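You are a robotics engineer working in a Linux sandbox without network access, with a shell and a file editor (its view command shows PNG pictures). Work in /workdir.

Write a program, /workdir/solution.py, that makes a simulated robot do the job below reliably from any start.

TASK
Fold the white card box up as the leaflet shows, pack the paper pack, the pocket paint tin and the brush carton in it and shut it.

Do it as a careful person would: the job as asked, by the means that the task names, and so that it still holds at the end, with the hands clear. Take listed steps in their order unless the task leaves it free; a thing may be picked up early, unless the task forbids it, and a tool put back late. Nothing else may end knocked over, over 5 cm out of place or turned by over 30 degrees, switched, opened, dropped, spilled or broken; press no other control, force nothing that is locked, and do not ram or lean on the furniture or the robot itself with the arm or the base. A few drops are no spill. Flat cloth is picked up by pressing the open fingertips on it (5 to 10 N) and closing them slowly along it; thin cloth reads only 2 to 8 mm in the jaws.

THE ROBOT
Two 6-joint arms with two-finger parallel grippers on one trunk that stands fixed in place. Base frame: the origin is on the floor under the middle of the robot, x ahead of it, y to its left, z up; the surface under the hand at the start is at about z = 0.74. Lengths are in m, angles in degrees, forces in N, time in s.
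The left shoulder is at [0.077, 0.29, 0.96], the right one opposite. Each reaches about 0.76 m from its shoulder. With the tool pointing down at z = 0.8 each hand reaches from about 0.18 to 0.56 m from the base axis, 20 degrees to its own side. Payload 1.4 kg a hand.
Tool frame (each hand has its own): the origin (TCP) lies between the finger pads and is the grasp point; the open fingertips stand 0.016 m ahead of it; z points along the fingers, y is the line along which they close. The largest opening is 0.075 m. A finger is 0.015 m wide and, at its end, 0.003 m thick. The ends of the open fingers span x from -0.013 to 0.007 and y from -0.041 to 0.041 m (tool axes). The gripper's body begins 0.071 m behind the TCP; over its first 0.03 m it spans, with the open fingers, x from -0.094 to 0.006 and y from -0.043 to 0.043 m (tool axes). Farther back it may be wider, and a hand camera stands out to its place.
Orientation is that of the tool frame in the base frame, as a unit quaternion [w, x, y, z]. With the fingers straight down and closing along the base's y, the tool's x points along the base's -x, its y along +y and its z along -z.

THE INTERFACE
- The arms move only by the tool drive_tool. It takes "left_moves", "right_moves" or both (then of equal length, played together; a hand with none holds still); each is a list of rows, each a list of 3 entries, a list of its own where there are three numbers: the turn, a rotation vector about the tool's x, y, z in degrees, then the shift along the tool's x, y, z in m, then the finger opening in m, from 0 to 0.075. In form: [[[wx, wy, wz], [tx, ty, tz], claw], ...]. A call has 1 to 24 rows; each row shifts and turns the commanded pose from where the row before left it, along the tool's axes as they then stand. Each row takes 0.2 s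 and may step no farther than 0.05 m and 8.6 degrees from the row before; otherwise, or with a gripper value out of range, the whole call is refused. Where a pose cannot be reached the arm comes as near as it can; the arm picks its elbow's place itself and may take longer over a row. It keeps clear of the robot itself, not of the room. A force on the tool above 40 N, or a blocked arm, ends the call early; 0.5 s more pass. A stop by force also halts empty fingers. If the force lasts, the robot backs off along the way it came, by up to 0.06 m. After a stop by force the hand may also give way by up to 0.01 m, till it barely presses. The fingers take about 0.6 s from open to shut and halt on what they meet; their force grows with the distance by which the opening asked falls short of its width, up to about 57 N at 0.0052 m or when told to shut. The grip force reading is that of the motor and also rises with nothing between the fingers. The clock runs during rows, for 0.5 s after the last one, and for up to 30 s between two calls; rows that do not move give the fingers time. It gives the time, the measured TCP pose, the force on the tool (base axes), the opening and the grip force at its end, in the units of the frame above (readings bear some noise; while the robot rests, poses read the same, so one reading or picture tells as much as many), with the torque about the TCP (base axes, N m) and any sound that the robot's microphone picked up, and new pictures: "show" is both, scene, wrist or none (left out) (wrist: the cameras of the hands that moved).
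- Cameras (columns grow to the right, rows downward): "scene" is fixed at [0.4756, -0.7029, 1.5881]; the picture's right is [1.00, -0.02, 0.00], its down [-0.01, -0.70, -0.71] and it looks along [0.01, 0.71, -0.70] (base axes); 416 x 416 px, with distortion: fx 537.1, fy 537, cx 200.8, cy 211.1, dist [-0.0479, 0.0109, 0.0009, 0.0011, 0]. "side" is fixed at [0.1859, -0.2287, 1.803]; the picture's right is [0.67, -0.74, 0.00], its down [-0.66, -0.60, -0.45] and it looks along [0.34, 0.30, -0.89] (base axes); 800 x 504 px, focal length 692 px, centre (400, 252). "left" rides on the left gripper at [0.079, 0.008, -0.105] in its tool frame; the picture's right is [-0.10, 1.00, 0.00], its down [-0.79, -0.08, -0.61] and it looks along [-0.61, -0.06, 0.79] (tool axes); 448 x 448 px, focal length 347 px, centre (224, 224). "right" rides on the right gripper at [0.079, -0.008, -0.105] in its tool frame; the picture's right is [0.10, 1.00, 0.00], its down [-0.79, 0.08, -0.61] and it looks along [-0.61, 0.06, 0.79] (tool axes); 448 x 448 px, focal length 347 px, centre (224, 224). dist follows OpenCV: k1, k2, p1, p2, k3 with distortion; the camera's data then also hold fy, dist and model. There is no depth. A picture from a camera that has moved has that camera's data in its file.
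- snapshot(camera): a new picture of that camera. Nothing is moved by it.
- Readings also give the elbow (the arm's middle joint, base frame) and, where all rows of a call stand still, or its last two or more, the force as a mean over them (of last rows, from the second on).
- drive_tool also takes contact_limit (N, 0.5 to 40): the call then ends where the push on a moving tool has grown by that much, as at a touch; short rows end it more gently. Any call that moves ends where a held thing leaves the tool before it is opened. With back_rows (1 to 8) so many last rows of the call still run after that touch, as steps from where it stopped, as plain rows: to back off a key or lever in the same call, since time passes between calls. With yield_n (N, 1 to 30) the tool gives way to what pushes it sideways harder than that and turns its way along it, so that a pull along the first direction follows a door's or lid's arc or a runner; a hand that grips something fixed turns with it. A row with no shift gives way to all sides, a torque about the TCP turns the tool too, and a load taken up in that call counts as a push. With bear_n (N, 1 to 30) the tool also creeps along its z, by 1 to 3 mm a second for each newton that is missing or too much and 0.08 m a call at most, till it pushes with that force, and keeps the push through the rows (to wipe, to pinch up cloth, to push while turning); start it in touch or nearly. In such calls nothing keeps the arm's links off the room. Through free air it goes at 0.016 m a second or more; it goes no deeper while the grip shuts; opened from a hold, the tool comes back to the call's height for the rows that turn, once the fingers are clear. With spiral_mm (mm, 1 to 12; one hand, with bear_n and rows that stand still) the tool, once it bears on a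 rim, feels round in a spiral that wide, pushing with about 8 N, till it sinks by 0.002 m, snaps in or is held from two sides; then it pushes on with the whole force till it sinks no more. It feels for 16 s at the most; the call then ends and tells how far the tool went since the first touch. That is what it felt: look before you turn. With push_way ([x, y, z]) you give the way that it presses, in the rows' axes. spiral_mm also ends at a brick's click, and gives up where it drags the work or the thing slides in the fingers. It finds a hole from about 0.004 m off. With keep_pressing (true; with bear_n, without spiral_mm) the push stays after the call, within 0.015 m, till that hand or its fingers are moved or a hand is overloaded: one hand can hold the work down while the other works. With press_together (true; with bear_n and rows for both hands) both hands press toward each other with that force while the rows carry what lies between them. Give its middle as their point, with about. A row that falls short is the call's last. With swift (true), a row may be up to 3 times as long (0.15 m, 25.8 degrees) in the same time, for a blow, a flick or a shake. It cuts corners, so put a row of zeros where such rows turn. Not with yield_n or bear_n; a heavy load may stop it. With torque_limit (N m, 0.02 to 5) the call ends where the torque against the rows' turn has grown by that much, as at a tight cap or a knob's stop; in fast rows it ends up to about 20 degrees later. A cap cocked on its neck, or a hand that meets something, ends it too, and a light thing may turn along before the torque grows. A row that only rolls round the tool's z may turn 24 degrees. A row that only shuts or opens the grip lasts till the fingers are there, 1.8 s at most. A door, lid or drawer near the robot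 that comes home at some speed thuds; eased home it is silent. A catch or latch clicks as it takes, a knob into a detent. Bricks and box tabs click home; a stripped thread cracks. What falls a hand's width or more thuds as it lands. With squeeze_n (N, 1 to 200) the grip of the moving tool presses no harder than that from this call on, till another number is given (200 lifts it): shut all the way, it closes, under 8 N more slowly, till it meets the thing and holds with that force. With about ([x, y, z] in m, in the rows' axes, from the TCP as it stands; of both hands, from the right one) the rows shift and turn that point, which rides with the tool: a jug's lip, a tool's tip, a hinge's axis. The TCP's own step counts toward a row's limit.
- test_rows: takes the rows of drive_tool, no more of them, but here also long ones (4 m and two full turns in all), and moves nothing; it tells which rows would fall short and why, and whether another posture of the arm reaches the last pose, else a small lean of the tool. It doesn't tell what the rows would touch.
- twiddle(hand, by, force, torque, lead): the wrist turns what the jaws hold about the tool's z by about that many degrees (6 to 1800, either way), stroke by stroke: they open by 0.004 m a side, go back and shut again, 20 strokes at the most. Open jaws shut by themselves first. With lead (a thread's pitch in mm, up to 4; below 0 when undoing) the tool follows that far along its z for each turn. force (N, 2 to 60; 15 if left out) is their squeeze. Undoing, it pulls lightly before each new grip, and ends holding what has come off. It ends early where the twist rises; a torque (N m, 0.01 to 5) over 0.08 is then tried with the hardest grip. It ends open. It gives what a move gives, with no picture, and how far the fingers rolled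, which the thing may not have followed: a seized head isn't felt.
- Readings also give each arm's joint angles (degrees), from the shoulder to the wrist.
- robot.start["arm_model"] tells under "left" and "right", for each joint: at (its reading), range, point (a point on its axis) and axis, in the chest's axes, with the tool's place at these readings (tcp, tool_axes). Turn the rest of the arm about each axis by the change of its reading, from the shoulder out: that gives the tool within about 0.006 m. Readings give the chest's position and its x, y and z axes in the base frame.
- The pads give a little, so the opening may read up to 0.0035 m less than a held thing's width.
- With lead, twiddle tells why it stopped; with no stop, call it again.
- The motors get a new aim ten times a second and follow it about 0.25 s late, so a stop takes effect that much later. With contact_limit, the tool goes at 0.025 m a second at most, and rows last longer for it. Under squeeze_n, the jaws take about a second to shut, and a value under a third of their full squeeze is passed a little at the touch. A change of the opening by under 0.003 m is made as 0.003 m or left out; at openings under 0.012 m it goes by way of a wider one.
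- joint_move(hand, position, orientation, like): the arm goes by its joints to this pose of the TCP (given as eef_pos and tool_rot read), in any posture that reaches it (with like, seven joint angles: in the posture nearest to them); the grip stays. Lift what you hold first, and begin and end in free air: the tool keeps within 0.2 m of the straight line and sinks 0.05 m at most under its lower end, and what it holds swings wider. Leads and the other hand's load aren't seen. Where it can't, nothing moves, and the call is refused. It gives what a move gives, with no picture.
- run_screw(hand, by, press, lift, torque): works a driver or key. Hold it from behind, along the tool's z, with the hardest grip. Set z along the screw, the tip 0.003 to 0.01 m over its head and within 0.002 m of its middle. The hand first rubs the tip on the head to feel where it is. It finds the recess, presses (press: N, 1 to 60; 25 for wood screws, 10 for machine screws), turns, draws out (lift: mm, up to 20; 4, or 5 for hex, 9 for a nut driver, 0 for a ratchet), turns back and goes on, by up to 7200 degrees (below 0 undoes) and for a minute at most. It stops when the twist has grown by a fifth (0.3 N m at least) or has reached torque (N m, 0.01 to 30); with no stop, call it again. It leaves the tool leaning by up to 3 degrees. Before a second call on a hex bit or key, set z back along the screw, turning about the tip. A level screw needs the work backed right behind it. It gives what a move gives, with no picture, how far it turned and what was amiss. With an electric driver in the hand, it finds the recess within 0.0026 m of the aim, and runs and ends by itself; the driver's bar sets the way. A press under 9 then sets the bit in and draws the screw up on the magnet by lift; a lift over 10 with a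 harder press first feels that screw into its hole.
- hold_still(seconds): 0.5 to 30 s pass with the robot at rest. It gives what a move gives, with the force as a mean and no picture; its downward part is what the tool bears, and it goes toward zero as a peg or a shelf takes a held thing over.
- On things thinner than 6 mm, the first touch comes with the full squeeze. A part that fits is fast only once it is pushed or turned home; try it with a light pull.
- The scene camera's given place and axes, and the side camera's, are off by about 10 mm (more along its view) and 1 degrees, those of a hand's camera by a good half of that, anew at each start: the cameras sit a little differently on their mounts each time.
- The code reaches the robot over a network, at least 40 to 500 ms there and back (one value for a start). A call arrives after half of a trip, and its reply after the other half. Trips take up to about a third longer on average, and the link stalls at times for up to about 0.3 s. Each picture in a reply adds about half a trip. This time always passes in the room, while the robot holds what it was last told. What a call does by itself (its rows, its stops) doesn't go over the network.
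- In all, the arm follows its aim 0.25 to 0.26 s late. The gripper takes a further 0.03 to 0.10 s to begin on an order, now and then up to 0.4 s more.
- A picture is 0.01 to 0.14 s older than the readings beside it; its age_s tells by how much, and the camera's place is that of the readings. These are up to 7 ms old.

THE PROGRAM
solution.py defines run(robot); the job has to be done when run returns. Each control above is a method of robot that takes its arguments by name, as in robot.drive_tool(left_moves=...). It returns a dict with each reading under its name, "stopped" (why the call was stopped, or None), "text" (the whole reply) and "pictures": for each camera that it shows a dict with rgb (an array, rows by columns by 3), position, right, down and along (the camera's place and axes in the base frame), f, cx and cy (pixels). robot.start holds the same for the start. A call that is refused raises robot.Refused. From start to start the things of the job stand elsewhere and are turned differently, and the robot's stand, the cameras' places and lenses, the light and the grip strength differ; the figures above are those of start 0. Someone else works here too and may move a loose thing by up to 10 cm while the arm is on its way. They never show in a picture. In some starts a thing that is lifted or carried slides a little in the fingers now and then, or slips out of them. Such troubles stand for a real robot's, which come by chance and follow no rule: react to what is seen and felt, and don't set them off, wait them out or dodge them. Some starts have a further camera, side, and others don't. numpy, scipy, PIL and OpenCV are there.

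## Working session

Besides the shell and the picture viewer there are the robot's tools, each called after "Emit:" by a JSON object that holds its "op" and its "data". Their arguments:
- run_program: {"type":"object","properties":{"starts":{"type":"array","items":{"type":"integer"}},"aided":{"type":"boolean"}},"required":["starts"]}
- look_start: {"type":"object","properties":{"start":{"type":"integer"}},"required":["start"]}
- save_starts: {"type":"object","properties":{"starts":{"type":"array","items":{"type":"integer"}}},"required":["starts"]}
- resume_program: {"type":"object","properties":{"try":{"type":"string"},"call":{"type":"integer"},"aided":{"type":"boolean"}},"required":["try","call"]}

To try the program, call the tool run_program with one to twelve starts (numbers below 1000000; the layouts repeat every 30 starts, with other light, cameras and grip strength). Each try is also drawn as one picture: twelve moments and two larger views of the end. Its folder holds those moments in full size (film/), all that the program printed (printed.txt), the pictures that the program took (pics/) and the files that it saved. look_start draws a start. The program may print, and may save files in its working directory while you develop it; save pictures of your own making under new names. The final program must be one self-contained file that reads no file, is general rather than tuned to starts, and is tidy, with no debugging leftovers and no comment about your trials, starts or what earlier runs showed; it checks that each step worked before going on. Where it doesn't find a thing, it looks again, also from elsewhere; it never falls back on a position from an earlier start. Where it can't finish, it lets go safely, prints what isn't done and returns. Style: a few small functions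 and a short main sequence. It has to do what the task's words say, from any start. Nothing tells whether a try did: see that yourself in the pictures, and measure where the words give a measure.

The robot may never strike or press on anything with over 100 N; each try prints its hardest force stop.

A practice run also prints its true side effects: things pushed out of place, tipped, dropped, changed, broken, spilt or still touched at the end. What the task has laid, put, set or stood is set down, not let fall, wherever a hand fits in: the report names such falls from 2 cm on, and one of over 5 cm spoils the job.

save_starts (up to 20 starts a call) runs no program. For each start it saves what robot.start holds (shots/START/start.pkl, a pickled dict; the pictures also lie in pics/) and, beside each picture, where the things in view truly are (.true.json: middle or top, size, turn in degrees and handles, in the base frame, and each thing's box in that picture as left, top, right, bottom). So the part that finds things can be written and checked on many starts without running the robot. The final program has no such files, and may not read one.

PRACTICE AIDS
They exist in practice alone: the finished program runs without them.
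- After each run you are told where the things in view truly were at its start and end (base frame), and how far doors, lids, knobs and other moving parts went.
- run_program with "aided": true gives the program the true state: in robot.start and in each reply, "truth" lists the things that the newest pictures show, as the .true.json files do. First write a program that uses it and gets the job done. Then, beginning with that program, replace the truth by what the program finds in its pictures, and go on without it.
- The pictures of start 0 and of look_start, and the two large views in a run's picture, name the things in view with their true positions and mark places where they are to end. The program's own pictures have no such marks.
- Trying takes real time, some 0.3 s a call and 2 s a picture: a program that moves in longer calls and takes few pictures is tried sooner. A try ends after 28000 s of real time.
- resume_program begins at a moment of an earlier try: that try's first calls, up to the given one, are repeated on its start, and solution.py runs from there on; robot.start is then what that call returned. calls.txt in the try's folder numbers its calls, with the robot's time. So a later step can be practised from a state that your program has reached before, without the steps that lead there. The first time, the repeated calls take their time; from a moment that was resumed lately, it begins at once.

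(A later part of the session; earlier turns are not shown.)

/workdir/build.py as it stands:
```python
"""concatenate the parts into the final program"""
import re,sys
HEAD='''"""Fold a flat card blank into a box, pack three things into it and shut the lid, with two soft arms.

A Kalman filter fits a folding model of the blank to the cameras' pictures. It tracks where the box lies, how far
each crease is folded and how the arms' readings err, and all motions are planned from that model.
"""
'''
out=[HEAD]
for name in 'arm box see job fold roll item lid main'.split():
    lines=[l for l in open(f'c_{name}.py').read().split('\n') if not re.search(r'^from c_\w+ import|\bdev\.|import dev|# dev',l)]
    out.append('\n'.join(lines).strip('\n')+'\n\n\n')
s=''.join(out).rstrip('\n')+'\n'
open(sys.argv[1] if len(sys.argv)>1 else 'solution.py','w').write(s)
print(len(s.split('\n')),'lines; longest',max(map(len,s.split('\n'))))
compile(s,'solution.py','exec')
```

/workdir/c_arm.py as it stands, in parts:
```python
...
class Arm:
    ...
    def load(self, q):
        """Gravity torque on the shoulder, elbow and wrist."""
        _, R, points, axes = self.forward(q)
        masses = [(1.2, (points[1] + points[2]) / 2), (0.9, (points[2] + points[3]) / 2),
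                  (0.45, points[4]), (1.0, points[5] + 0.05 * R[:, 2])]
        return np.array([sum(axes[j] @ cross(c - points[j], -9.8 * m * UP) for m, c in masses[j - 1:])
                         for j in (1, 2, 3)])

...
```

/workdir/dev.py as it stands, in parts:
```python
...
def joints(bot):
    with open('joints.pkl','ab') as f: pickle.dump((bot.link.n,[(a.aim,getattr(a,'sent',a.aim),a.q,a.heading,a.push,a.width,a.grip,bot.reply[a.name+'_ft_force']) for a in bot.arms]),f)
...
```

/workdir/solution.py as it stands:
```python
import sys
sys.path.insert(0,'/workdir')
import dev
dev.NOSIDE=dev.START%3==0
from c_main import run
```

View /tmp/m.png

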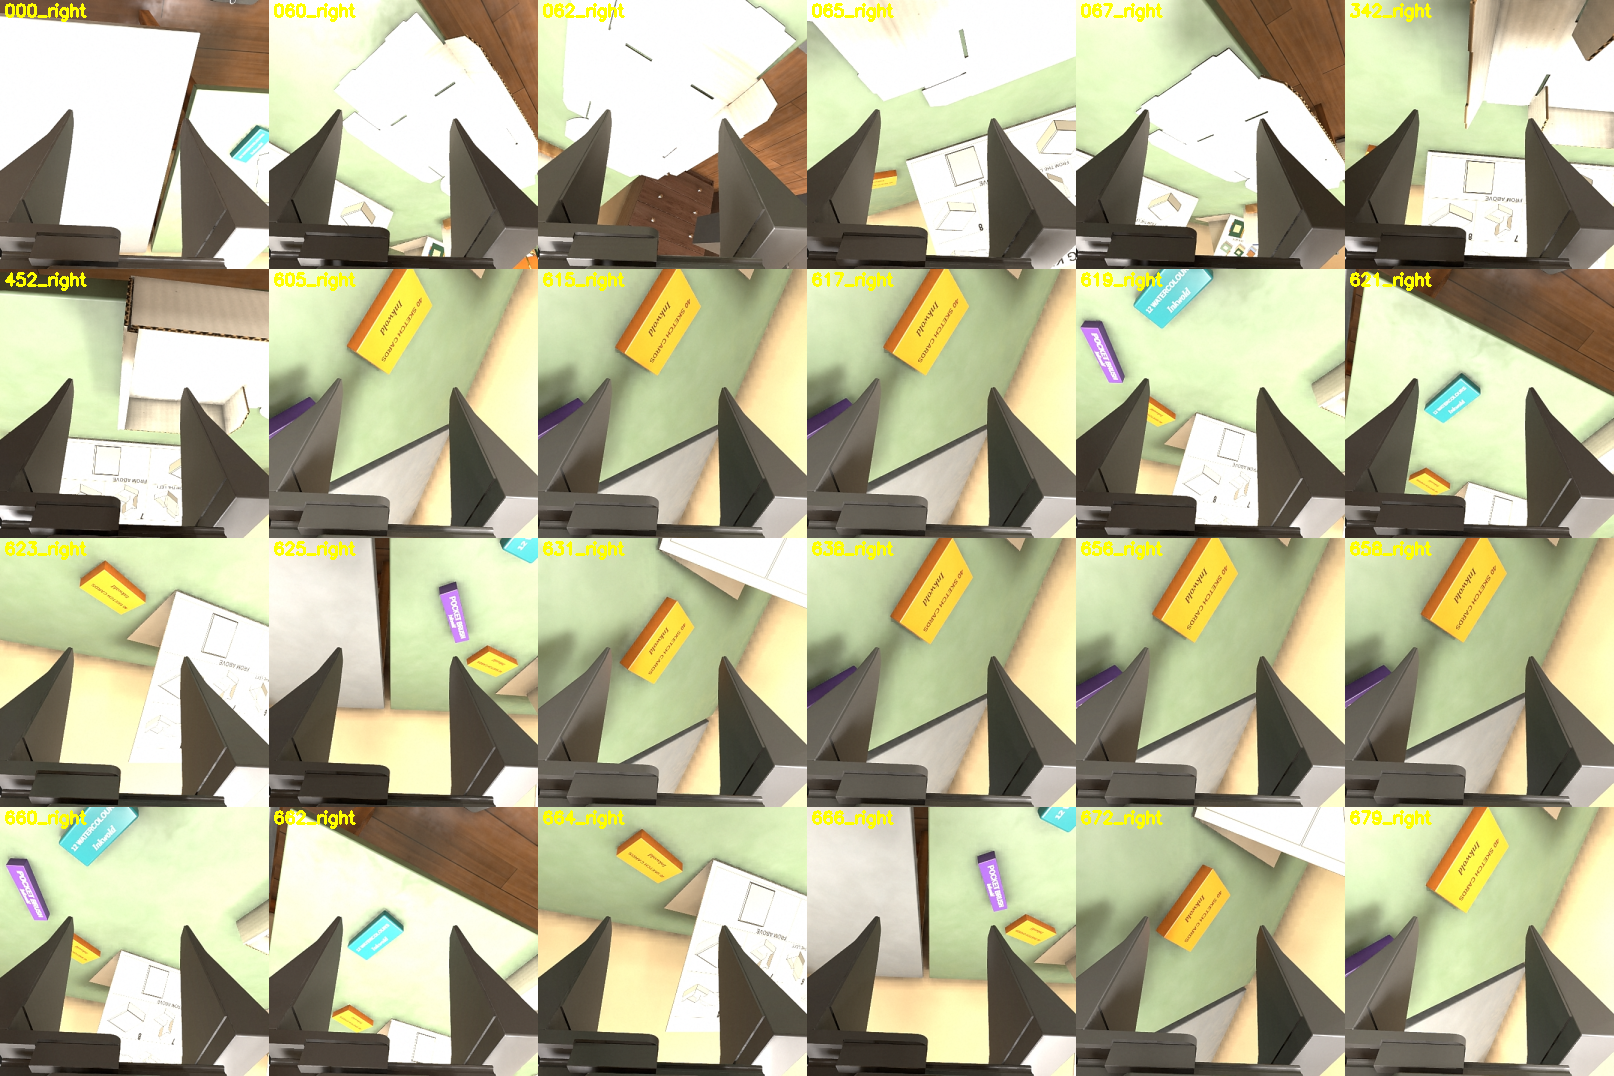

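```bash
cd /workdir && python3 - <<'E'
import glob,cv2,numpy as np
ds=sorted(glob.glob('shots/*/'),key=lambda d:int(d.split('/')[1]))+sorted(glob.glob('runs/119_start*/'))
for d in ds:
    o=[]
    for c in('left','right','side','scene'):
        f=sorted(glob.glob(d+'pics/*_%s.png'%c))
        if not f: o.append('      -    ');continue
        im=cv2.imread(f[0]);g=im[...,1]
        o.append('%3.0f %3.0f %3.0f%%'%(np.median(g),np.percentile(g,90),100*(g>250).mean()))
    print('%-20s'%d,' | '.join(o))
E
```

```text
shots/0/             120 214   0% | 147 168   0% | 147 225   6% | 149 229   6%
shots/1/             185 242   0% | 178 198   0% | 149 215   4% | 150 221   2%
shots/2/              57 236   1% | 145 165   0% | 135 209   3% | 145 218   7%
shots/3/             148 232   0% | 157 178   0% | 146 217   2% | 121 200   0%
shots/4/             162 255  17% | 155 206   5% | 138 227   1% | 138 217   0%
shots/5/             154 238   0% | 147 166   0% | 128 209   4% | 143 228   6%
shots/6/             143 210   0% | 147 229   1% | 122 204   0% | 143 218   1%
shots/7/             182 255  31% | 159 178   0% | 136 211   2% | 141 222   0%
shots/8/             175 241   2% | 160 182   0% | 137 202   3% | 120 214   7%
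shots/9/             176 255  24% | 163 194   5% | 158 229   6% | 139 211   2%
shots/10/            154 233   0% | 148 163   0% | 148 217   1% | 135 205   1%
shots/11/            138 213   0% | 152 170   0% |  90 142   0% | 131 203   0%
shots/12/            187 255  18% | 137 244   5% | 123 208   4% | 154 233   4%
shots/13/            185 253  14% | 107 215   6% | 137 211   4% | 154 218   3%
shots/14/            120 255  21% |  85 246   9% | 133 198   0% | 163 250  10%
shots/15/            126 206   0% | 150 186   7% | 122 203   0% | 131 200   1%
shots/16/            153 249   8% | 184 203   0% | 143 219   4% | 147 204   3%
shots/17/            160 255  22% | 147 191   1% | 155 238   3% | 148 230   0%
shots/18/            149 242   2% | 131 206   0% | 136 212   2% | 145 216   2%
shots/19/            159 245   4% | 150 174   0% | 129 193   0% | 152 229   8%
shots/20/             55 251  11% | 123 200   5% | 150 251  10% | 144 242   8%
shots/21/            154 254  17% | 130 192   0% | 155 252  10% | 139 211   0%
shots/22/             49 252  12% | 127 253  12% | 133 240   6% | 115 196   1%
shots/23/            148 240   1% | 135 150   0% | 124 198   0% | 121 197   0%
shots/24/             84 225   0% | 163 189   0% |  97 198   0% | 129 201   0%
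shots/25/             46 218   0% | 168 189   0% | 134 227   0% | 153 226   5%
shots/26/            157 247   5% | 163 193   4% | 121 193   0% | 131 210   0%
shots/27/            148 254  16% | 161 179   0% | 135 186   1% | 133 195   0%
shots/28/            126 213   0% | 142 224   1% | 121 178   1% | 136 201   1%
shots/29/            173 223   0% | 166 232   7% | 148 215   2% | 153 219   0%
runs/119_start217/   181 255  26% | 169 190   0% | 142 229   6% | 158 252  11%
runs/119_start218/   149 255  19% | 134 221   3% | 157 233   8% | 139 205   0%
runs/119_start222/   165 221   0% | 136 246   7% | 119 202   4% | 160 235   6%
runs/119_start223/   177 238   0% | 137 201   6% | 132 229   5% | 130 201   2%
runs/119_start224/    78 222   0% | 253 255  54% | 108 200   0% | 123 221   3%
runs/119_start225/   159 243   0% | 148 195   1% | 151 224   1% | 152 232   6%
runs/119_start226/   115 209   0% | 159 184   2% | 120 191   0% | 132 214   0%
runs/119_start227/   134 221   0% | 184 207   0% | 135 205   1% | 140 212   1%
runs/119_start228/   145 244   6% | 145 235   5% | 184 254  13% | 159 234   6%
runs/119_start229/   143 226   0% | 156 227   4% | 132 205   1% | 142 215   0%
runs/119_start230/   164 248   7% | 131 183   0% | 144 233   5% | 122 179   0%
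runs/119_start231/   116 210   0% | 124 207   1% | 133 202   0% | 138 221   0%
```

```bash
cd /workdir && sed -n 38,47p runs/119_start217/calls.txt | cut -c1-260; sed -n '/^def prise/,/^def /p' c_fold.py; python3 - <<'E'
import pickle,numpy as np
np.set_printoptions(precision=1,suppress=True,linewidth=200)
f=open('runs/119_start217/joints.pkl','rb')
while True:
    try: n,a=pickle.load(f)
    except EOFError: break
    if 20<=n<=47: print(n,a[0][2],a[0][1]-a[0][2],np.array(a[0][4]),a[0][7])
E
```

```text
38 71.8 s snapshot
39 74.6 s drive_tool
40 76.7 s drive_tool
41 78.1 s drive_tool
42 80.6 s drive_tool
43 83.8 s drive_tool
44 85.0 s drive_tool
45 86.1 s joint_move
46 87.2 s drive_tool
47 87.5 s snapshot
def prise(bot, arm, crease):
    """Lift a panel by its edge, with the inner fingertip holding the card down."""
    start = crease.angle if crease.angle > 4 else 0
    edge = crease.arc(start, crease.width, 1.4)
    depth = edge[2] - TABLE
    inner = edge + (CARD - depth) * UP - (OPEN - 0.007) * crease.out
    tip, R, _ = crease.straddle(inner, edge + 0.007 * crease.out, depth)
    bear_down(bot, arm, tip, R, wrench(-19 * UP, 0.5 * (inner - tip)))
    tip, R, span = crease.straddle(inner, edge, depth)
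    bot.follow({arm: [(tip - 0.002 * UP, R, span - 0.015)] * 3}, squeeze_n=12)
    dev.note = '%.0f/%.0f gf%.0f z%.0f' % (1000 * arm.width, 1000 * span, arm.grip, 1000 * (arm.pose[0][2] - TABLE))
    crease.expect(bot, crease.angle + 3, 6)
    if arm.width > span - 0.011:
        inner = edge + (CARD - depth) * UP - arm.width * crease.out
        steps = []
        for share in np.linspace(1, 6, 6) / 6:
            angle = start + 46 * share
            edge = crease.arc(angle, crease.width, 1.4)
            tip, R, span = crease.straddle(inner, edge, depth)
            raising = about(crease.axis, angle) @ UP * 4 * min((angle - start) / 15, 1)
            steps.append((tip - 0.002 * UP, R, span - 0.015,
                          wrench(-27 * UP - 4.5 * share * crease.out, inner - tip) + wrench(raising, edge - tip)))
        bot.play({arm: arm.track(steps, 0.05, 16)})
        if arm.grip > 2:
            R = arm.pose[1]
            height = 0.004 + arm.width * abs(R[2, 1]) + depth * abs(R[2, 2])
            crease.expect(bot, max(sprung(np.degrees(np.arcsin(min(1000 * height / crease.width, 1)))), start), 3)
    dev.prised(bot, arm, crease)
    lift_off(bot, arm, crease)


def pinch(bot, arm, crease):
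21 [  17.5   54.3   74.2   57.5   92.1 -109.4] [ 0.5  1.2  0.9 -0.8  0.4  0.5] [0. 0. 0. 0. 0. 0.] [0.5, 0.9, 0.7]
22 [  17.5   55.6   75.3   55.6   91.9 -109.5] [ 0.4  7.1  3.1 -4.  -5.4 -0. ] [  0.    0.  -19.   -0.2  -0.3   0. ] [-2.3, 0.2, 23.7]
23 [  17.3   55.    76.4   54.6   92.  -109.5] [-0.1  4.5  3.  -3.3 -5.5 -1.3] [  0.    0.  -19.   -0.2  -0.3   0. ] [1.5, -1.2, 17.1]
24 [  10.4   34.8  122.2    2.4   78.  -112.3] [-0.6  6.3  6.3 19.   0.3  3.6] [ -5.8   4.6 -24.2  -0.5  -0.6   0. ] [4.6, -2.7, 20.4]
25 [  16.9   45.2   76.2   62.5   91.2 -109.9] [ 0.5  1.2 -0.9  0.6  0.6  0.3] [0. 0. 0. 0. 0. 0.] [-3.6, 1.5, 0.1]
26 [  16.8   44.9   76.    63.1   91.1 -110. ] [ 0.5 -1.4 -1.3  0.9  0.7  0.3] [0. 0. 0. 0. 0. 0.] [0.2, 0.7, -1.7]
27 [  16.8   44.9   76.    63.2   91.1 -110. ] [ 0.5 -1.4 -1.3  0.8  0.7  0.3] [0. 0. 0. 0. 0. 0.] [-0.3, -0.1, -0.9]
30 [  17.5   54.2   74.    57.5   91.8 -109.5] [ 0.5  1.3  0.8 -0.7  0.7  0.5] [0. 0. 0. 0. 0. 0.] [0.3, -0.5, 1.4]
31 [  17.6   55.7   75.    55.5   91.8 -109.6] [ 0.4  7.   3.1 -3.7 -5.4  0.1] [  0.    0.  -19.   -0.2  -0.3   0. ] [-0.8, -0.4, 22.1]
32 [  17.4   55.    76.3   54.5   92.1 -109.6] [-0.2  4.5  2.8 -3.1 -5.6 -1.2] [  0.    0.  -19.   -0.2  -0.3   0. ] [2.5, -1.8, 18.2]
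33 [  10.7   34.5  122.     3.1   78.  -112.4] [-1.1  6.9  7.1 18.   0.3  3.9] [ -5.9   4.8 -24.5  -0.5  -0.6   0. ] [7.6, -4.2, 20.7]
34 [  16.7   45.4   76.1   62.1   90.8 -110.2] [ 0.7  1.2 -1.1  1.   0.9  0.6] [0. 0. 0. 0. 0. 0.] [-3.8, 1.4, -0.2]
35 [  16.8   45.2   75.3   64.    91.1 -110.3] [ 0.6 -1.6 -0.8  0.   0.6  0.7] [0. 0. 0. 0. 0. 0.] [0.1, 1.0, -1.9]
36 [  16.8   45.2   75.4   63.9   91.1 -110.3] [ 0.6 -1.6 -0.9  0.2  0.6  0.7] [0. 0. 0. 0. 0. 0.] [0.5, 0.2, -1.2]
39 [  17.    51.5   79.5   55.    91.9 -110.2] [ 0.5  1.2  0.9 -0.9  0.6  0.7] [0. 0. 0. 0. 0. 0.] [1.2, 0.4, 1.9]
40 [  17.1   52.9   80.4   53.    91.8 -110.2] [ 0.5  6.8  3.2 -4.  -5.3  0.2] [  0.    0.  -19.   -0.2  -0.3   0. ] [-1.5, 0.9, 22.1]
41 [  16.8   52.1   82.    51.5   91.9 -110.2] [-0.   4.5  2.6 -2.8 -5.4 -1.2] [  0.    0.  -19.   -0.2  -0.3   0. ] [1.8, -1.5, 18.5]
42 [  10.4   33.   123.1    4.1   78.5 -113.4] [-1.1  7.3  7.2 20.   0.7  4. ] [ -6.4   5.2 -25.5  -0.5  -0.6  -0. ] [1.5, -0.8, 2.2]
43 [  16.7   44.4   79.3   61.7   91.2 -110.4] [ 0.4 -0.2 -0.1 -0.3  0.5  0.4] [0. 0. 0. 0. 0. 0.] [-3.8, 1.8, -0.7]
44 [  16.8   44.3   78.5   63.2   91.5 -110.4] [ 0.3 -3.1  0.2 -0.9  0.2  0.4] [0. 0. 0. 0. 0. 0.] [-0.3, 1.1, -1.3]
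45 [  16.7   44.2   78.4   62.7   91.4 -110.4] [ 0.4 -3.   0.3 -0.5  0.3  0.4] [0. 0. 0. 0. 0. 0.] [4.0, -1.8, -0.8]
46 [  16.8   43.    78.5   62.3   91.5 -110.4] [ 0.3 -1.8  0.1 -0.1  0.2  0.4] [0. 0. 0. 0. 0. 0.] [2.5, -0.3, -0.8]
```

```bash
cd /workdir && python3 build.py && wc -l solution.py && awk '{ if (length($0)>m) m=length($0) } END {print m}' solution.py && awk 'length($0)>130 {print NR": "length($0)}' solution.py; python3 -m pyflakes solution.py 2>&1 | head; grep -n "dev" solution.py | head; cp solution.py sol_120.py
```

```text
1844 lines; longest 132
1843 solution.py
132
723: 132
1150: 131
1388: 132
1500: 132
python3.13: No module named pyflakes
```

Emit:
{"op": "run_program", "data": {"starts": [224,240,241,242,243,244,245,246,247,248,249,250], "aided": false}}

```text
start 224: the program ran to its end; ended at 1228 s after 651 calls; force stops 0; side effects: none; picture: runs/120_start224/film.png
truly, at the start (base frame, m): white card box middle [0.503, 0.073, 0.741], turned 23.0 degrees; paper pack middle [0.725, -0.118, 0.748], turned -118.0 degrees; white card box inside top [0.503, 0.074, 0.743], turned 23.0 degrees; pocket paint tin middle [0.46, -0.169, 0.749], turned 161.0 degrees; brush carton middle [0.605, -0.226, 0.748], turned 26.0 degrees; white card box left back ear middle [0.361, 0.123, 0.741], turned to 0.0 degrees (shut 90.0, open 0.0); white card box left side middle [0.4, 0.029, 0.741], turned to 0.0 degrees (shut 90.0, open 0.0); white card box left lid wing middle [0.332, 0.219, 0.741], turned to 0.0 degrees (shut 90.0, open 0.0); white card box back wall middle [0.464, 0.166, 0.741], turned to -0.0 degrees (shut 90.0, open 0.0); white card box left front ear middle [0.44, -0.065, 0.741], turned to -0.0 degrees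 (shut 90.0, open 0.0); white card box lid middle [0.427, 0.256, 0.741], turned to -0.0 degrees (shut 90.0, open 0.0); white card box front wall middle [0.543, -0.021, 0.741], turned to -0.0 degrees (shut 90.0, open 0.0); white card box wall top middle [0.554, -0.047, 0.741], turned to -0.0 degrees (shut 90.0, open 0.0); white card box lid flap middle [0.391, 0.34, 0.741], turned to 0.0 degrees (shut 90.0, open 0.0); white card box right back ear middle [0.567, 0.209, 0.741], turned to 0.0 degrees (shut 90.0, open 0.0); white card box right side middle [0.606, 0.116, 0.741], turned to 0.0 degrees (shut 90.0, open 0.0)
truly, at the end (base frame, m): white card box middle [0.415, 0.152, 0.741], turned 1.0 degrees; paper pack middle [0.391, 0.187, 0.751], turned -179.0 degrees; white card box inside top [0.415, 0.154, 0.743], turned 1.0 degrees; pocket paint tin middle [0.39, 0.127, 0.752], turned -179.0 degrees; brush carton middle [0.465, 0.155, 0.751], turned -89.0 degrees; brass thumb nut middle [0.419, 0.6, 0.746], turned -90.0 degrees; white card box left back ear middle [0.355, 0.224, 0.767], turned to 90.5 degrees (shut 90.0, open 0.0); brass thumb nut middle [0.419, 0.66, 0.746], turned -90.0 degrees; white card box back wall middle [0.414, 0.229, 0.767], turned to 87.6 degrees (shut 90.0, open 0.0); white card box left lid wing middle [0.332, 0.154, 0.772], turned to 87.9 degrees (shut 90.0, open 0.0); white card box left side middle [0.328, 0.15, 0.767], turned to 89.7 degrees (shut 90.0, open 0.0); white card box right back ear middle [0.472, 0.226, 0.767], turned to 90.6 degrees (shut 90.0, open 0.0); white page block middle [0.584, 0.566, 0.801], turned 0.0 degrees; white card box lid middle [0.415, 0.159, 0.791], turned to 92.9 degrees (shut 90.0, open 0.0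); blue divider middle [0.59, 0.611, 0.801], turned 0.0 degrees; brown page block middle [0.584, 0.654, 0.801], turned 0.0 degrees
truly, parts that move: white card box left back ear turns from 90 (shut) to 0 (open) degrees: 0 at the start, -8.9 to 159.9 on the way, 90.5 at the end; white card box left side turns from 90 (shut) to 0 (open) degrees: 0 at the start, 0 to 138.8 on the way, 89.7 at the end; white card box left lid wing turns from 90 (shut) to 0 (open) degrees: 0 at the start, 0 to 150.5 on the way, 87.9 at the end; white card box back wall turns from 90 (shut) to 0 (open) degrees: -0 at the start, -1.5 to 90.5 on the way, 87.6 at the end; white card box left front ear turns from 90 (shut) to 0 (open) degrees: -0 at the start, -8.9 to 154.4 on the way, 89.6 at the end; white card box lid turns from 90 (shut) to 0 (open) degrees: -0 at the start, -1.3 to 95 on the way, 92.9 at the end; white card box front wall turns from 90 (shut) to 0 (open) degrees: -0 at the start, -1.4 to 90.7 on the way, 89.5 at the end; white card box wall top turns from 90 (shut) to 0 (open) degrees: -0 at the start, -0.1 to 88.2 on the way, 83.6 at the end
The box is folded, packed and shut.

start 240: the program ran to its end; ended at 1219 s after 659 calls; force stops 0; side effects: none; picture: runs/120_start240/film.png
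truly, at the start (base frame, m): white card box middle [0.475, 0.132, 0.741], turned 18.0 degrees; paper pack middle [0.602, -0.117, 0.748], turned 168.0 degrees; white card box inside top [0.474, 0.134, 0.743], turned 18.0 degrees; pocket paint tin middle [0.498, -0.129, 0.749], turned -110.0 degrees; brush carton middle [0.69, -0.188, 0.748], turned 177.0 degrees; white card box left back ear middle [0.337, 0.194, 0.741], turned to 0.0 degrees (shut 90.0, open 0.0); white card box left side middle [0.368, 0.097, 0.741], turned to 0.0 degrees (shut 90.0, open 0.0); white card box left lid wing middle [0.316, 0.292, 0.741], turned to 0.0 degrees (shut 90.0, open 0.0); white card box back wall middle [0.443, 0.229, 0.741], turned to -0.0 degrees (shut 90.0, open 0.0); white card box left front ear middle [0.401, 0.0, 0.741], turned to -0.0 degrees (shut 90.0, open 0.0); white card box lid middle [0.413, 0.32, 0.741], turned to -0.0 degrees (shut 90.0, open 0.0); white card box front wall middle [0.506, 0.035, 0.741], turned to -0.0 degrees (shut 90.0, open 0.0); white card box wall top middle [0.515, 0.008, 0.741], turned to -0.0 degrees (shut 90.0, open 0.0); white card box right back ear middle [0.549, 0.263, 0.741], turned to 0.0 degrees (shut 90.0, open 0.0); white card box inner wall middle [0.524, -0.018, 0.741], turned to -0.0 degrees (shut 90.0, open 0.0); white card box lid flap middle [0.384, 0.408, 0.741], turned to 0.0 degrees (shut 90.0, open 0.0)
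truly, at the end (base frame, m): white card box middle [0.413, 0.15, 0.741], turned -1.0 degrees; white card box inside top [0.413, 0.152, 0.743], turned -1.0 degrees; pocket paint tin middle [0.389, 0.124, 0.752], turned 179.0 degrees; brush carton middle [0.463, 0.149, 0.751], turned 89.0 degrees; white card box left back ear middle [0.356, 0.224, 0.766], turned to 89.9 degrees (shut 90.0, open 0.0); white card box back wall middle [0.415, 0.228, 0.767], turned to 87.6 degrees (shut 90.0, open 0.0); brass thumb nut middle [0.419, 0.7, 0.746], turned -90.0 degrees; white card box left lid wing middle [0.332, 0.156, 0.77], turned to 90.7 degrees (shut 90.0, open 0.0); white card box left side middle [0.327, 0.151, 0.767], turned to 90.1 degrees (shut 90.0, open 0.0); white card box lid middle [0.414, 0.157, 0.789], turned to 94.2 degrees (shut 90.0, open 0.0); white card box right back ear middle [0.473, 0.222, 0.767], turned to 89.9 degrees (shut 90.0, open 0.0); brass thumb nut middle [0.419, 0.76, 0.746], turned -90.0 degrees
truly, parts that move: white card box left back ear turns from 90 (shut) to 0 (open) degrees: 0 at the start, -4.1 to 160.6 on the way, 89.9 at the end; white card box left side turns from 90 (shut) to 0 (open) degrees: 0 at the start, 0 to 136.5 on the way, 90.1 at the end; white card box left lid wing turns from 90 (shut) to 0 (open) degrees: 0 at the start, 0 to 154.5 on the way, 90.7 at the end; white card box back wall turns from 90 (shut) to 0 (open) degrees: -0 at the start, -1.9 to 90.5 on the way, 87.6 at the end; white card box left front ear turns from 90 (shut) to 0 (open) degrees: -0 at the start, -4.1 to 154 on the way, 89.6 at the end; white card box lid turns from 90 (shut) to 0 (open) degrees: -0 at the start, -0.8 to 95 on the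 way, 94.2 at the end; white card box front wall turns from 90 (shut) to 0 (open) degrees: -0 at the start, -2.8 to 91.2 on the way, 89.5 at the end; white card box wall top turns from 90 (shut) to 0 (open) degrees: -0 at the start, -0.1 to 87.3 on the way, 82 at the end
The box is folded, packed and shut.

start 241: the program ran to its end; ended at 1083 s after 589 calls; force stops 0; side effects: none; picture: runs/120_start241/film.png
truly, at the start (base frame, m): white card box middle [0.436, 0.172, 0.741], turned 2.0 degrees; paper pack middle [0.46, -0.147, 0.748], turned -83.0 degrees; white card box inside top [0.436, 0.174, 0.743], turned 2.0 degrees; pocket paint tin middle [0.348, -0.155, 0.749], turned -93.0 degrees; brush carton middle [0.58, -0.144, 0.748], turned 17.0 degrees; white card box left side middle [0.325, 0.169, 0.741], turned to 0.0 degrees (shut 90.0, open 0.0); white card box left front ear middle [0.328, 0.066, 0.741], turned to -0.0 degrees (shut 90.0, open 0.0); white card box front wall middle [0.439, 0.07, 0.741], turned to -0.0 degrees (shut 90.0, open 0.0); white card box left back ear middle [0.322, 0.27, 0.741], turned to 0.0 degrees (shut 90.0, open 0.0); white card box wall top middle [0.44, 0.042, 0.741], turned to -0.0 degrees (shut 90.0, open 0.0); white card box inner wall middle [0.441, 0.014, 0.741], turned to -0.0 degrees (shut 90.0, open 0.0); white card box back wall middle [0.433, 0.274, 0.741], turned to -0.0 degrees (shut 90.0, open 0.0); white card box right side middle [0.548, 0.176, 0.741], turned to 0.0 degrees (shut 90.0, open 0.0); white card box right front ear middle [0.551, 0.073, 0.741], turned to -0.0 degrees (shut 90.0, open 0.0); white card box left lid wing middle [0.329, 0.37, 0.741], turned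 to 0.0 degrees (shut 90.0, open 0.0); white card box lid middle [0.43, 0.37, 0.741], turned to 0.0 degrees (shut 90.0, open 0.0)
truly, at the end (base frame, m): white card box middle [0.406, 0.152, 0.741], turned 2.0 degrees; pocket paint tin middle [0.385, 0.125, 0.752], turned -178.0 degrees; brush carton middle [0.456, 0.158, 0.751], turned -88.0 degrees; brass thumb nut middle [0.319, 0.7, 0.746], turned -90.0 degrees; white card box left back ear middle [0.344, 0.223, 0.767], turned to 89.4 degrees (shut 90.0, open 0.0); white card box back wall middle [0.403, 0.229, 0.767], turned to 87.4 degrees (shut 90.0, open 0.0); brass thumb nut middle [0.319, 0.76, 0.746], turned -90.0 degrees; white page block middle [0.484, 0.666, 0.801], turned 0.0 degrees; white card box left lid wing middle [0.323, 0.153, 0.773], turned to 87.8 degrees (shut 90.0, open 0.0); white card box left side middle [0.319, 0.148, 0.767], turned to 89.5 degrees (shut 90.0, open 0.0); blue divider middle [0.49, 0.711, 0.801], turned 0.0 degrees; white card box right back ear middle [0.461, 0.227, 0.767], turned to 89.4 degrees (shut 90.0, open 0.0); white card box lid middle [0.405, 0.159, 0.792], turned to 92.1 degrees (shut 90.0, open 0.0); slotted block middle [0.484, 0.71, 0.753], turned -90.0 degrees; brown page block middle [0.484, 0.754, 0.801], turned 0.0 degrees
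truly, parts that move: white card box left side turns from 90 (shut) to 0 (open) degrees: 0 at the start, 0 to 137.6 on the way, 89.5 at the end; white card box left front ear turns from 90 (shut) to 0 (open) degrees: -0 at the start, -6.3 to 153.3 on the way, 89.6 at the end; white card box front wall turns from 90 (shut) to 0 (open) degrees: -0 at the start, -0.5 to 91.1 on the way, 89.5 at the end; white card box left back ear turns from 90 (shut) to 0 (open) degrees: 0 at the start, -6.2 to 160.2 on the way, 89.4 at the end; white card box wall top turns from 90 (shut) to 0 (open) degrees: -0 at the start, -0.2 to 85.2 on the way, 79.1 at the end; white card box inner wall turns from 90 (shut) to 0 (open) degrees: -0 at the start, -0 to 122.6 on the way, 99.9 at the end; white card box back wall turns from 90 (shut) to 0 (open) degrees: -0 at the start, -1.2 to 90.5 on the way, 87.4 at the end; white card box right side turns from 90 (shut) to 0 (open) degrees: 0 at the start, 0 to 141.1 on the way, 89.6 at the end
The box is folded, packed and shut.

start 242: the program ran to its end; ended at 1350 s after 687 calls; force stops 0; side effects: none; picture: runs/120_start242/film.png
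truly, at the start (base frame, m): white card box middle [0.55, 0.295, 0.741], turned 35.0 degrees; paper pack middle [0.544, -0.012, 0.748], turned -94.0 degrees; white card box inside top [0.549, 0.296, 0.743], turned 35.0 degrees; pocket paint tin middle [0.433, 0.028, 0.749], turned 117.0 degrees; brush carton middle [0.703, -0.062, 0.748], turned 9.0 degrees; white card box left back ear middle [0.4, 0.314, 0.741], turned to 0.0 degrees (shut 90.0, open 0.0); white card box left lid wing middle [0.352, 0.402, 0.741], turned to 0.0 degrees (shut 90.0, open 0.0); white card box left side middle [0.458, 0.231, 0.741], turned to 0.0 degrees (shut 90.0, open 0.0); white card box back wall middle [0.492, 0.378, 0.741], turned to -0.0 degrees (shut 90.0, open 0.0); white card box lid middle [0.437, 0.458, 0.741], turned to -0.0 degrees (shut 90.0, open 0.0); white card box left front ear middle [0.516, 0.147, 0.741], turned to -0.0 degrees (shut 90.0, open 0.0); white card box lid flap middle [0.384, 0.533, 0.741], turned to 0.0 degrees (shut 90.0, open 0.0); white card box front wall middle [0.608, 0.211, 0.741], turned to -0.0 degrees (shut 90.0, open 0.0); white card box wall top middle [0.624, 0.188, 0.741], turned to -0.0 degrees (shut 90.0, open 0.0); white card box right lid wing middle [0.518, 0.518, 0.741], turned to 0.0 degrees (shut 90.0, open 0.0); white card box right back ear middle [0.583, 0.441, 0.741], turned to 0.0 degrees (shut 90.0, open 0.0)
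truly, at the end (base frame, m): white card box middle [0.414, 0.146, 0.741], turned -1.0 degrees; white card box inside top [0.415, 0.148, 0.743], turned -1.0 degrees; pocket paint tin middle [0.389, 0.122, 0.752], turned -1.0 degrees; brush carton middle [0.465, 0.152, 0.751], turned -92.0 degrees; white card box left back ear middle [0.357, 0.221, 0.767], turned to 89.8 degrees (shut 90.0, open 0.0); white card box back wall middle [0.416, 0.224, 0.767], turned to 87.6 degrees (shut 90.0, open 0.0); white card box left lid wing middle [0.332, 0.152, 0.77], turned to 89.3 degrees (shut 90.0, open 0.0); white card box left side middle [0.328, 0.148, 0.767], turned to 89.7 degrees (shut 90.0, open 0.0); white card box right back ear middle [0.474, 0.218, 0.767], turned to 89.9 degrees (shut 90.0, open 0.0); white card box lid middle [0.415, 0.153, 0.79], turned to 93.9 degrees (shut 90.0, open 0.0)
truly, parts that move: white card box left back ear turns from 90 (shut) to 0 (open) degrees: 0 at the start, -3.2 to 160.3 on the way, 89.8 at the end; white card box left lid wing turns from 90 (shut) to 0 (open) degrees: 0 at the start, 0 to 154.5 on the way, 89.3 at the end; white card box left side turns from 90 (shut) to 0 (open) degrees: 0 at the start, 0 to 136.1 on the way, 89.7 at the end; white card box back wall turns from 90 (shut) to 0 (open) degrees: -0 at the start, -1.5 to 90.5 on the way, 87.6 at the end; white card box lid turns from 90 (shut) to 0 (open) degrees: -0 at the start, -0.7 to 95 on the way, 93.9 at the end; white card box left front ear turns from 90 (shut) to 0 (open) degrees: -0 at the start, -3.2 to 153.8 on the way, 89.6 at the end; white card box lid flap turns from 90 (shut) to 0 (open) degrees: 0 at the start, 0 to 107 on the way, 85.9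 at the end; white card box front wall turns from 90 (shut) to 0 (open) degrees: -0 at the start, -0.6 to 91 on the way, 89.6 at the end
The box is folded, packed and shut.

start 243: the program ran to its end; ended at 1248 s after 658 calls; force stops 1, the hardest at 40 N; side effects: none; picture: runs/120_start243/film.png
truly, at the start (base frame, m): white card box middle [0.448, 0.217, 0.741], turned 25.0 degrees; paper pack middle [0.453, -0.08, 0.748], turned 85.0 degrees; white card box inside top [0.448, 0.218, 0.743], turned 25.0 degrees; pocket paint tin middle [0.339, -0.091, 0.749], turned -176.0 degrees; brush carton middle [0.568, -0.048, 0.748], turned 17.0 degrees; white card box left side middle [0.347, 0.17, 0.741], turned to 0.0 degrees (shut 90.0, open 0.0); white card box left back ear middle [0.305, 0.263, 0.741], turned to 0.0 degrees (shut 90.0, open 0.0); white card box back wall middle [0.406, 0.309, 0.741], turned to -0.0 degrees (shut 90.0, open 0.0); white card box left front ear middle [0.389, 0.077, 0.741], turned to -0.0 degrees (shut 90.0, open 0.0); white card box left lid wing middle [0.273, 0.358, 0.741], turned to 0.0 degrees (shut 90.0, open 0.0); white card box front wall middle [0.491, 0.124, 0.741], turned to -0.0 degrees (shut 90.0, open 0.0); white card box lid middle [0.366, 0.397, 0.741], turned to 0.0 degrees (shut 90.0, open 0.0); white card box wall top middle [0.502, 0.098, 0.741], turned to -0.0 degrees (shut 90.0, open 0.0); white card box right side middle [0.55, 0.263, 0.741], turned to 0.0 degrees (shut 90.0, open 0.0); white card box inner wall middle [0.514, 0.073, 0.741], turned to -0.0 degrees (shut 90.0, open 0.0); white card box right back ear middle [0.508, 0.355, 0.741], turned to 0.0 degrees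 (shut 90.0, open 0.0)
truly, at the end (base frame, m): white card box middle [0.411, 0.149, 0.741], turned -1.0 degrees; white card box inside top [0.411, 0.15, 0.743], turned -1.0 degrees; pocket paint tin middle [0.388, 0.122, 0.752], turned 179.0 degrees; brush carton middle [0.459, 0.149, 0.751], turned -91.0 degrees; white card box left back ear middle [0.354, 0.223, 0.767], turned to 90.3 degrees (shut 90.0, open 0.0); white card box back wall middle [0.412, 0.226, 0.767], turned to 88.0 degrees (shut 90.0, open 0.0); white card box left lid wing middle [0.329, 0.155, 0.769], turned to 88.7 degrees (shut 90.0, open 0.0); white page block middle [0.484, 0.716, 0.801], turned 0.0 degrees; white card box left side middle [0.324, 0.15, 0.767], turned to 89.7 degrees (shut 90.0, open 0.0); white card box right back ear middle [0.471, 0.221, 0.767], turned to 90.3 degrees (shut 90.0, open 0.0); white card box lid middle [0.411, 0.155, 0.788], turned to 94.6 degrees (shut 90.0, open 0.0); blue divider middle [0.49, 0.761, 0.801], turned 0.0 degrees
truly, parts that move: white card box left side turns from 90 (shut) to 0 (open) degrees: 0 at the start, 0 to 135.3 on the way, 89.7 at the end; white card box left back ear turns from 90 (shut) to 0 (open) degrees: 0 at the start, -2 to 159.9 on the way, 90.3 at the end; white card box back wall turns from 90 (shut) to 0 (open) degrees: -0 at the start, -1.6 to 90.5 on the way, 88 at the end; white card box left front ear turns from 90 (shut) to 0 (open) degrees: -0 at the start, -2 to 154.1 on the way, 89.6 at the end; white card box left lid wing turns from 90 (shut) to 0 (open) degrees: 0 at the start, 0 to 153.2 on the way, 88.7 at the end; white card box front wall turns from 90 (shut) to 0 (open) degrees: -0 at the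 start, -0.6 to 91.1 on the way, 89.6 at the end; white card box lid turns from 90 (shut) to 0 (open) degrees: 0 at the start, -1.4 to 94.6 on the way, 94.6 at the end; white card box wall top turns from 90 (shut) to 0 (open) degrees: -0 at the start, -0.1 to 85.2 on the way, 77.4 at the end
The box is folded, packed and shut.

start 244: the program ran to its end; ended at 1325 s after 630 calls; force stops 0; side effects: none; picture: runs/120_start244/film.png
truly, at the start (base frame, m): white card box middle [0.435, 0.203, 0.741], turned 10.0 degrees; paper pack middle [0.315, -0.061, 0.748], turned -128.0 degrees; white card box inside top [0.435, 0.205, 0.743], turned 10.0 degrees; pocket paint tin middle [0.248, -0.205, 0.749], turned -55.0 degrees; brush carton middle [0.45, -0.212, 0.748], turned -170.0 degrees; white card box left side middle [0.325, 0.184, 0.741], turned to 0.0 degrees (shut 90.0, open 0.0); white card box left back ear middle [0.309, 0.284, 0.741], turned to 0.0 degrees (shut 90.0, open 0.0); white card box left front ear middle [0.342, 0.083, 0.741], turned to -0.0 degrees (shut 90.0, open 0.0); white card box back wall middle [0.418, 0.303, 0.741], turned to -0.0 degrees (shut 90.0, open 0.0); white card box front wall middle [0.452, 0.103, 0.741], turned to -0.0 degrees (shut 90.0, open 0.0); white card box wall top middle [0.457, 0.075, 0.741], turned to -0.0 degrees (shut 90.0, open 0.0); white card box left lid wing middle [0.302, 0.385, 0.741], turned to 0.0 degrees (shut 90.0, open 0.0); white card box inner wall middle [0.462, 0.047, 0.741], turned to 0.0 degrees (shut 90.0, open 0.0); white card box lid middle [0.402, 0.399, 0.741], turned to 0.0 degrees (shut 90.0, open 0.0); white card box right side middle [0.545, 0.222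, 0.741], turned to 0.0 degrees (shut 90.0, open 0.0); white card box right back ear middle [0.528, 0.321, 0.741], turned to 0.0 degrees (shut 90.0, open 0.0)
truly, at the end (base frame, m): white card box middle [0.411, 0.157, 0.741], turned -1.0 degrees; paper pack middle [0.387, 0.193, 0.751], turned 179.0 degrees; pocket paint tin middle [0.388, 0.13, 0.752], turned -1.0 degrees; brush carton middle [0.46, 0.158, 0.751], turned 89.0 degrees; brass thumb nut middle [0.269, 0.65, 0.746], turned -90.0 degrees; white page block middle [0.434, 0.616, 0.801], turned 0.0 degrees; brass thumb nut middle [0.269, 0.71, 0.746], turned -90.0 degrees; blue divider middle [0.44, 0.661, 0.801], turned 0.0 degrees; white card box left back ear middle [0.353, 0.231, 0.767], turned to 90.3 degrees (shut 90.0, open 0.0); brown page block middle [0.434, 0.704, 0.801], turned 0.0 degrees; slotted block middle [0.434, 0.66, 0.753], turned -90.0 degrees; white card box back wall middle [0.412, 0.235, 0.767], turned to 87.6 degrees (shut 90.0, open 0.0); white card box left lid wing middle [0.328, 0.162, 0.772], turned to 87.9 degrees (shut 90.0, open 0.0); white card box left side middle [0.324, 0.158, 0.767], turned to 89.7 degrees (shut 90.0, open 0.0); white card box lid middle [0.411, 0.164, 0.791], turned to 93.0 degrees (shut 90.0, open 0.0); white card box right back ear middle [0.47, 0.23, 0.767], turned to 90.4 degrees (shut 90.0, open 0.0)
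truly, parts that move: white card box left side turns from 90 (shut) to 0 (open) degrees: 0 at the start, 0 to 137.1 on the way, 89.7 at the end; white card box left back ear turns from 90 (shut) to 0 (open) degrees: 0 at the start, -5.3 to 160.6 on the way, 90.3 at the end; white card box left front ear turns from 90 (shut) to 0 (open) degrees: -0 at the start, -5.3 to 154.2 on the way, 89.6 at the end; white card box back wall turns from 90 (shut) to 0 (open) degrees: -0 at the start, -1.3 to 90.5 on the way, 87.6 at the end; white card box front wall turns from 90 (shut) to 0 (open) degrees: -0 at the start, -0.3 to 91.1 on the way, 89.5 at the end; white card box wall top turns from 90 (shut) to 0 (open) degrees: -0 at the start, -0.1 to 87.5 on the way, 82.8 at the end; white card box left lid wing turns from 90 (shut) to 0 (open) degrees: 0 at the start, 0 to 150.7 on the way, 87.9 at the end; white card box inner wall turns from 90 (shut) to 0 (open) degrees: 0 at the start, -0.1 to 122.9 on the way, 96.3 at the end
The box is folded, packed and shut.

start 245: the program ran to its end; ended at 1181 s after 636 calls; force stops 0; side effects: none; picture: runs/120_start245/film.png
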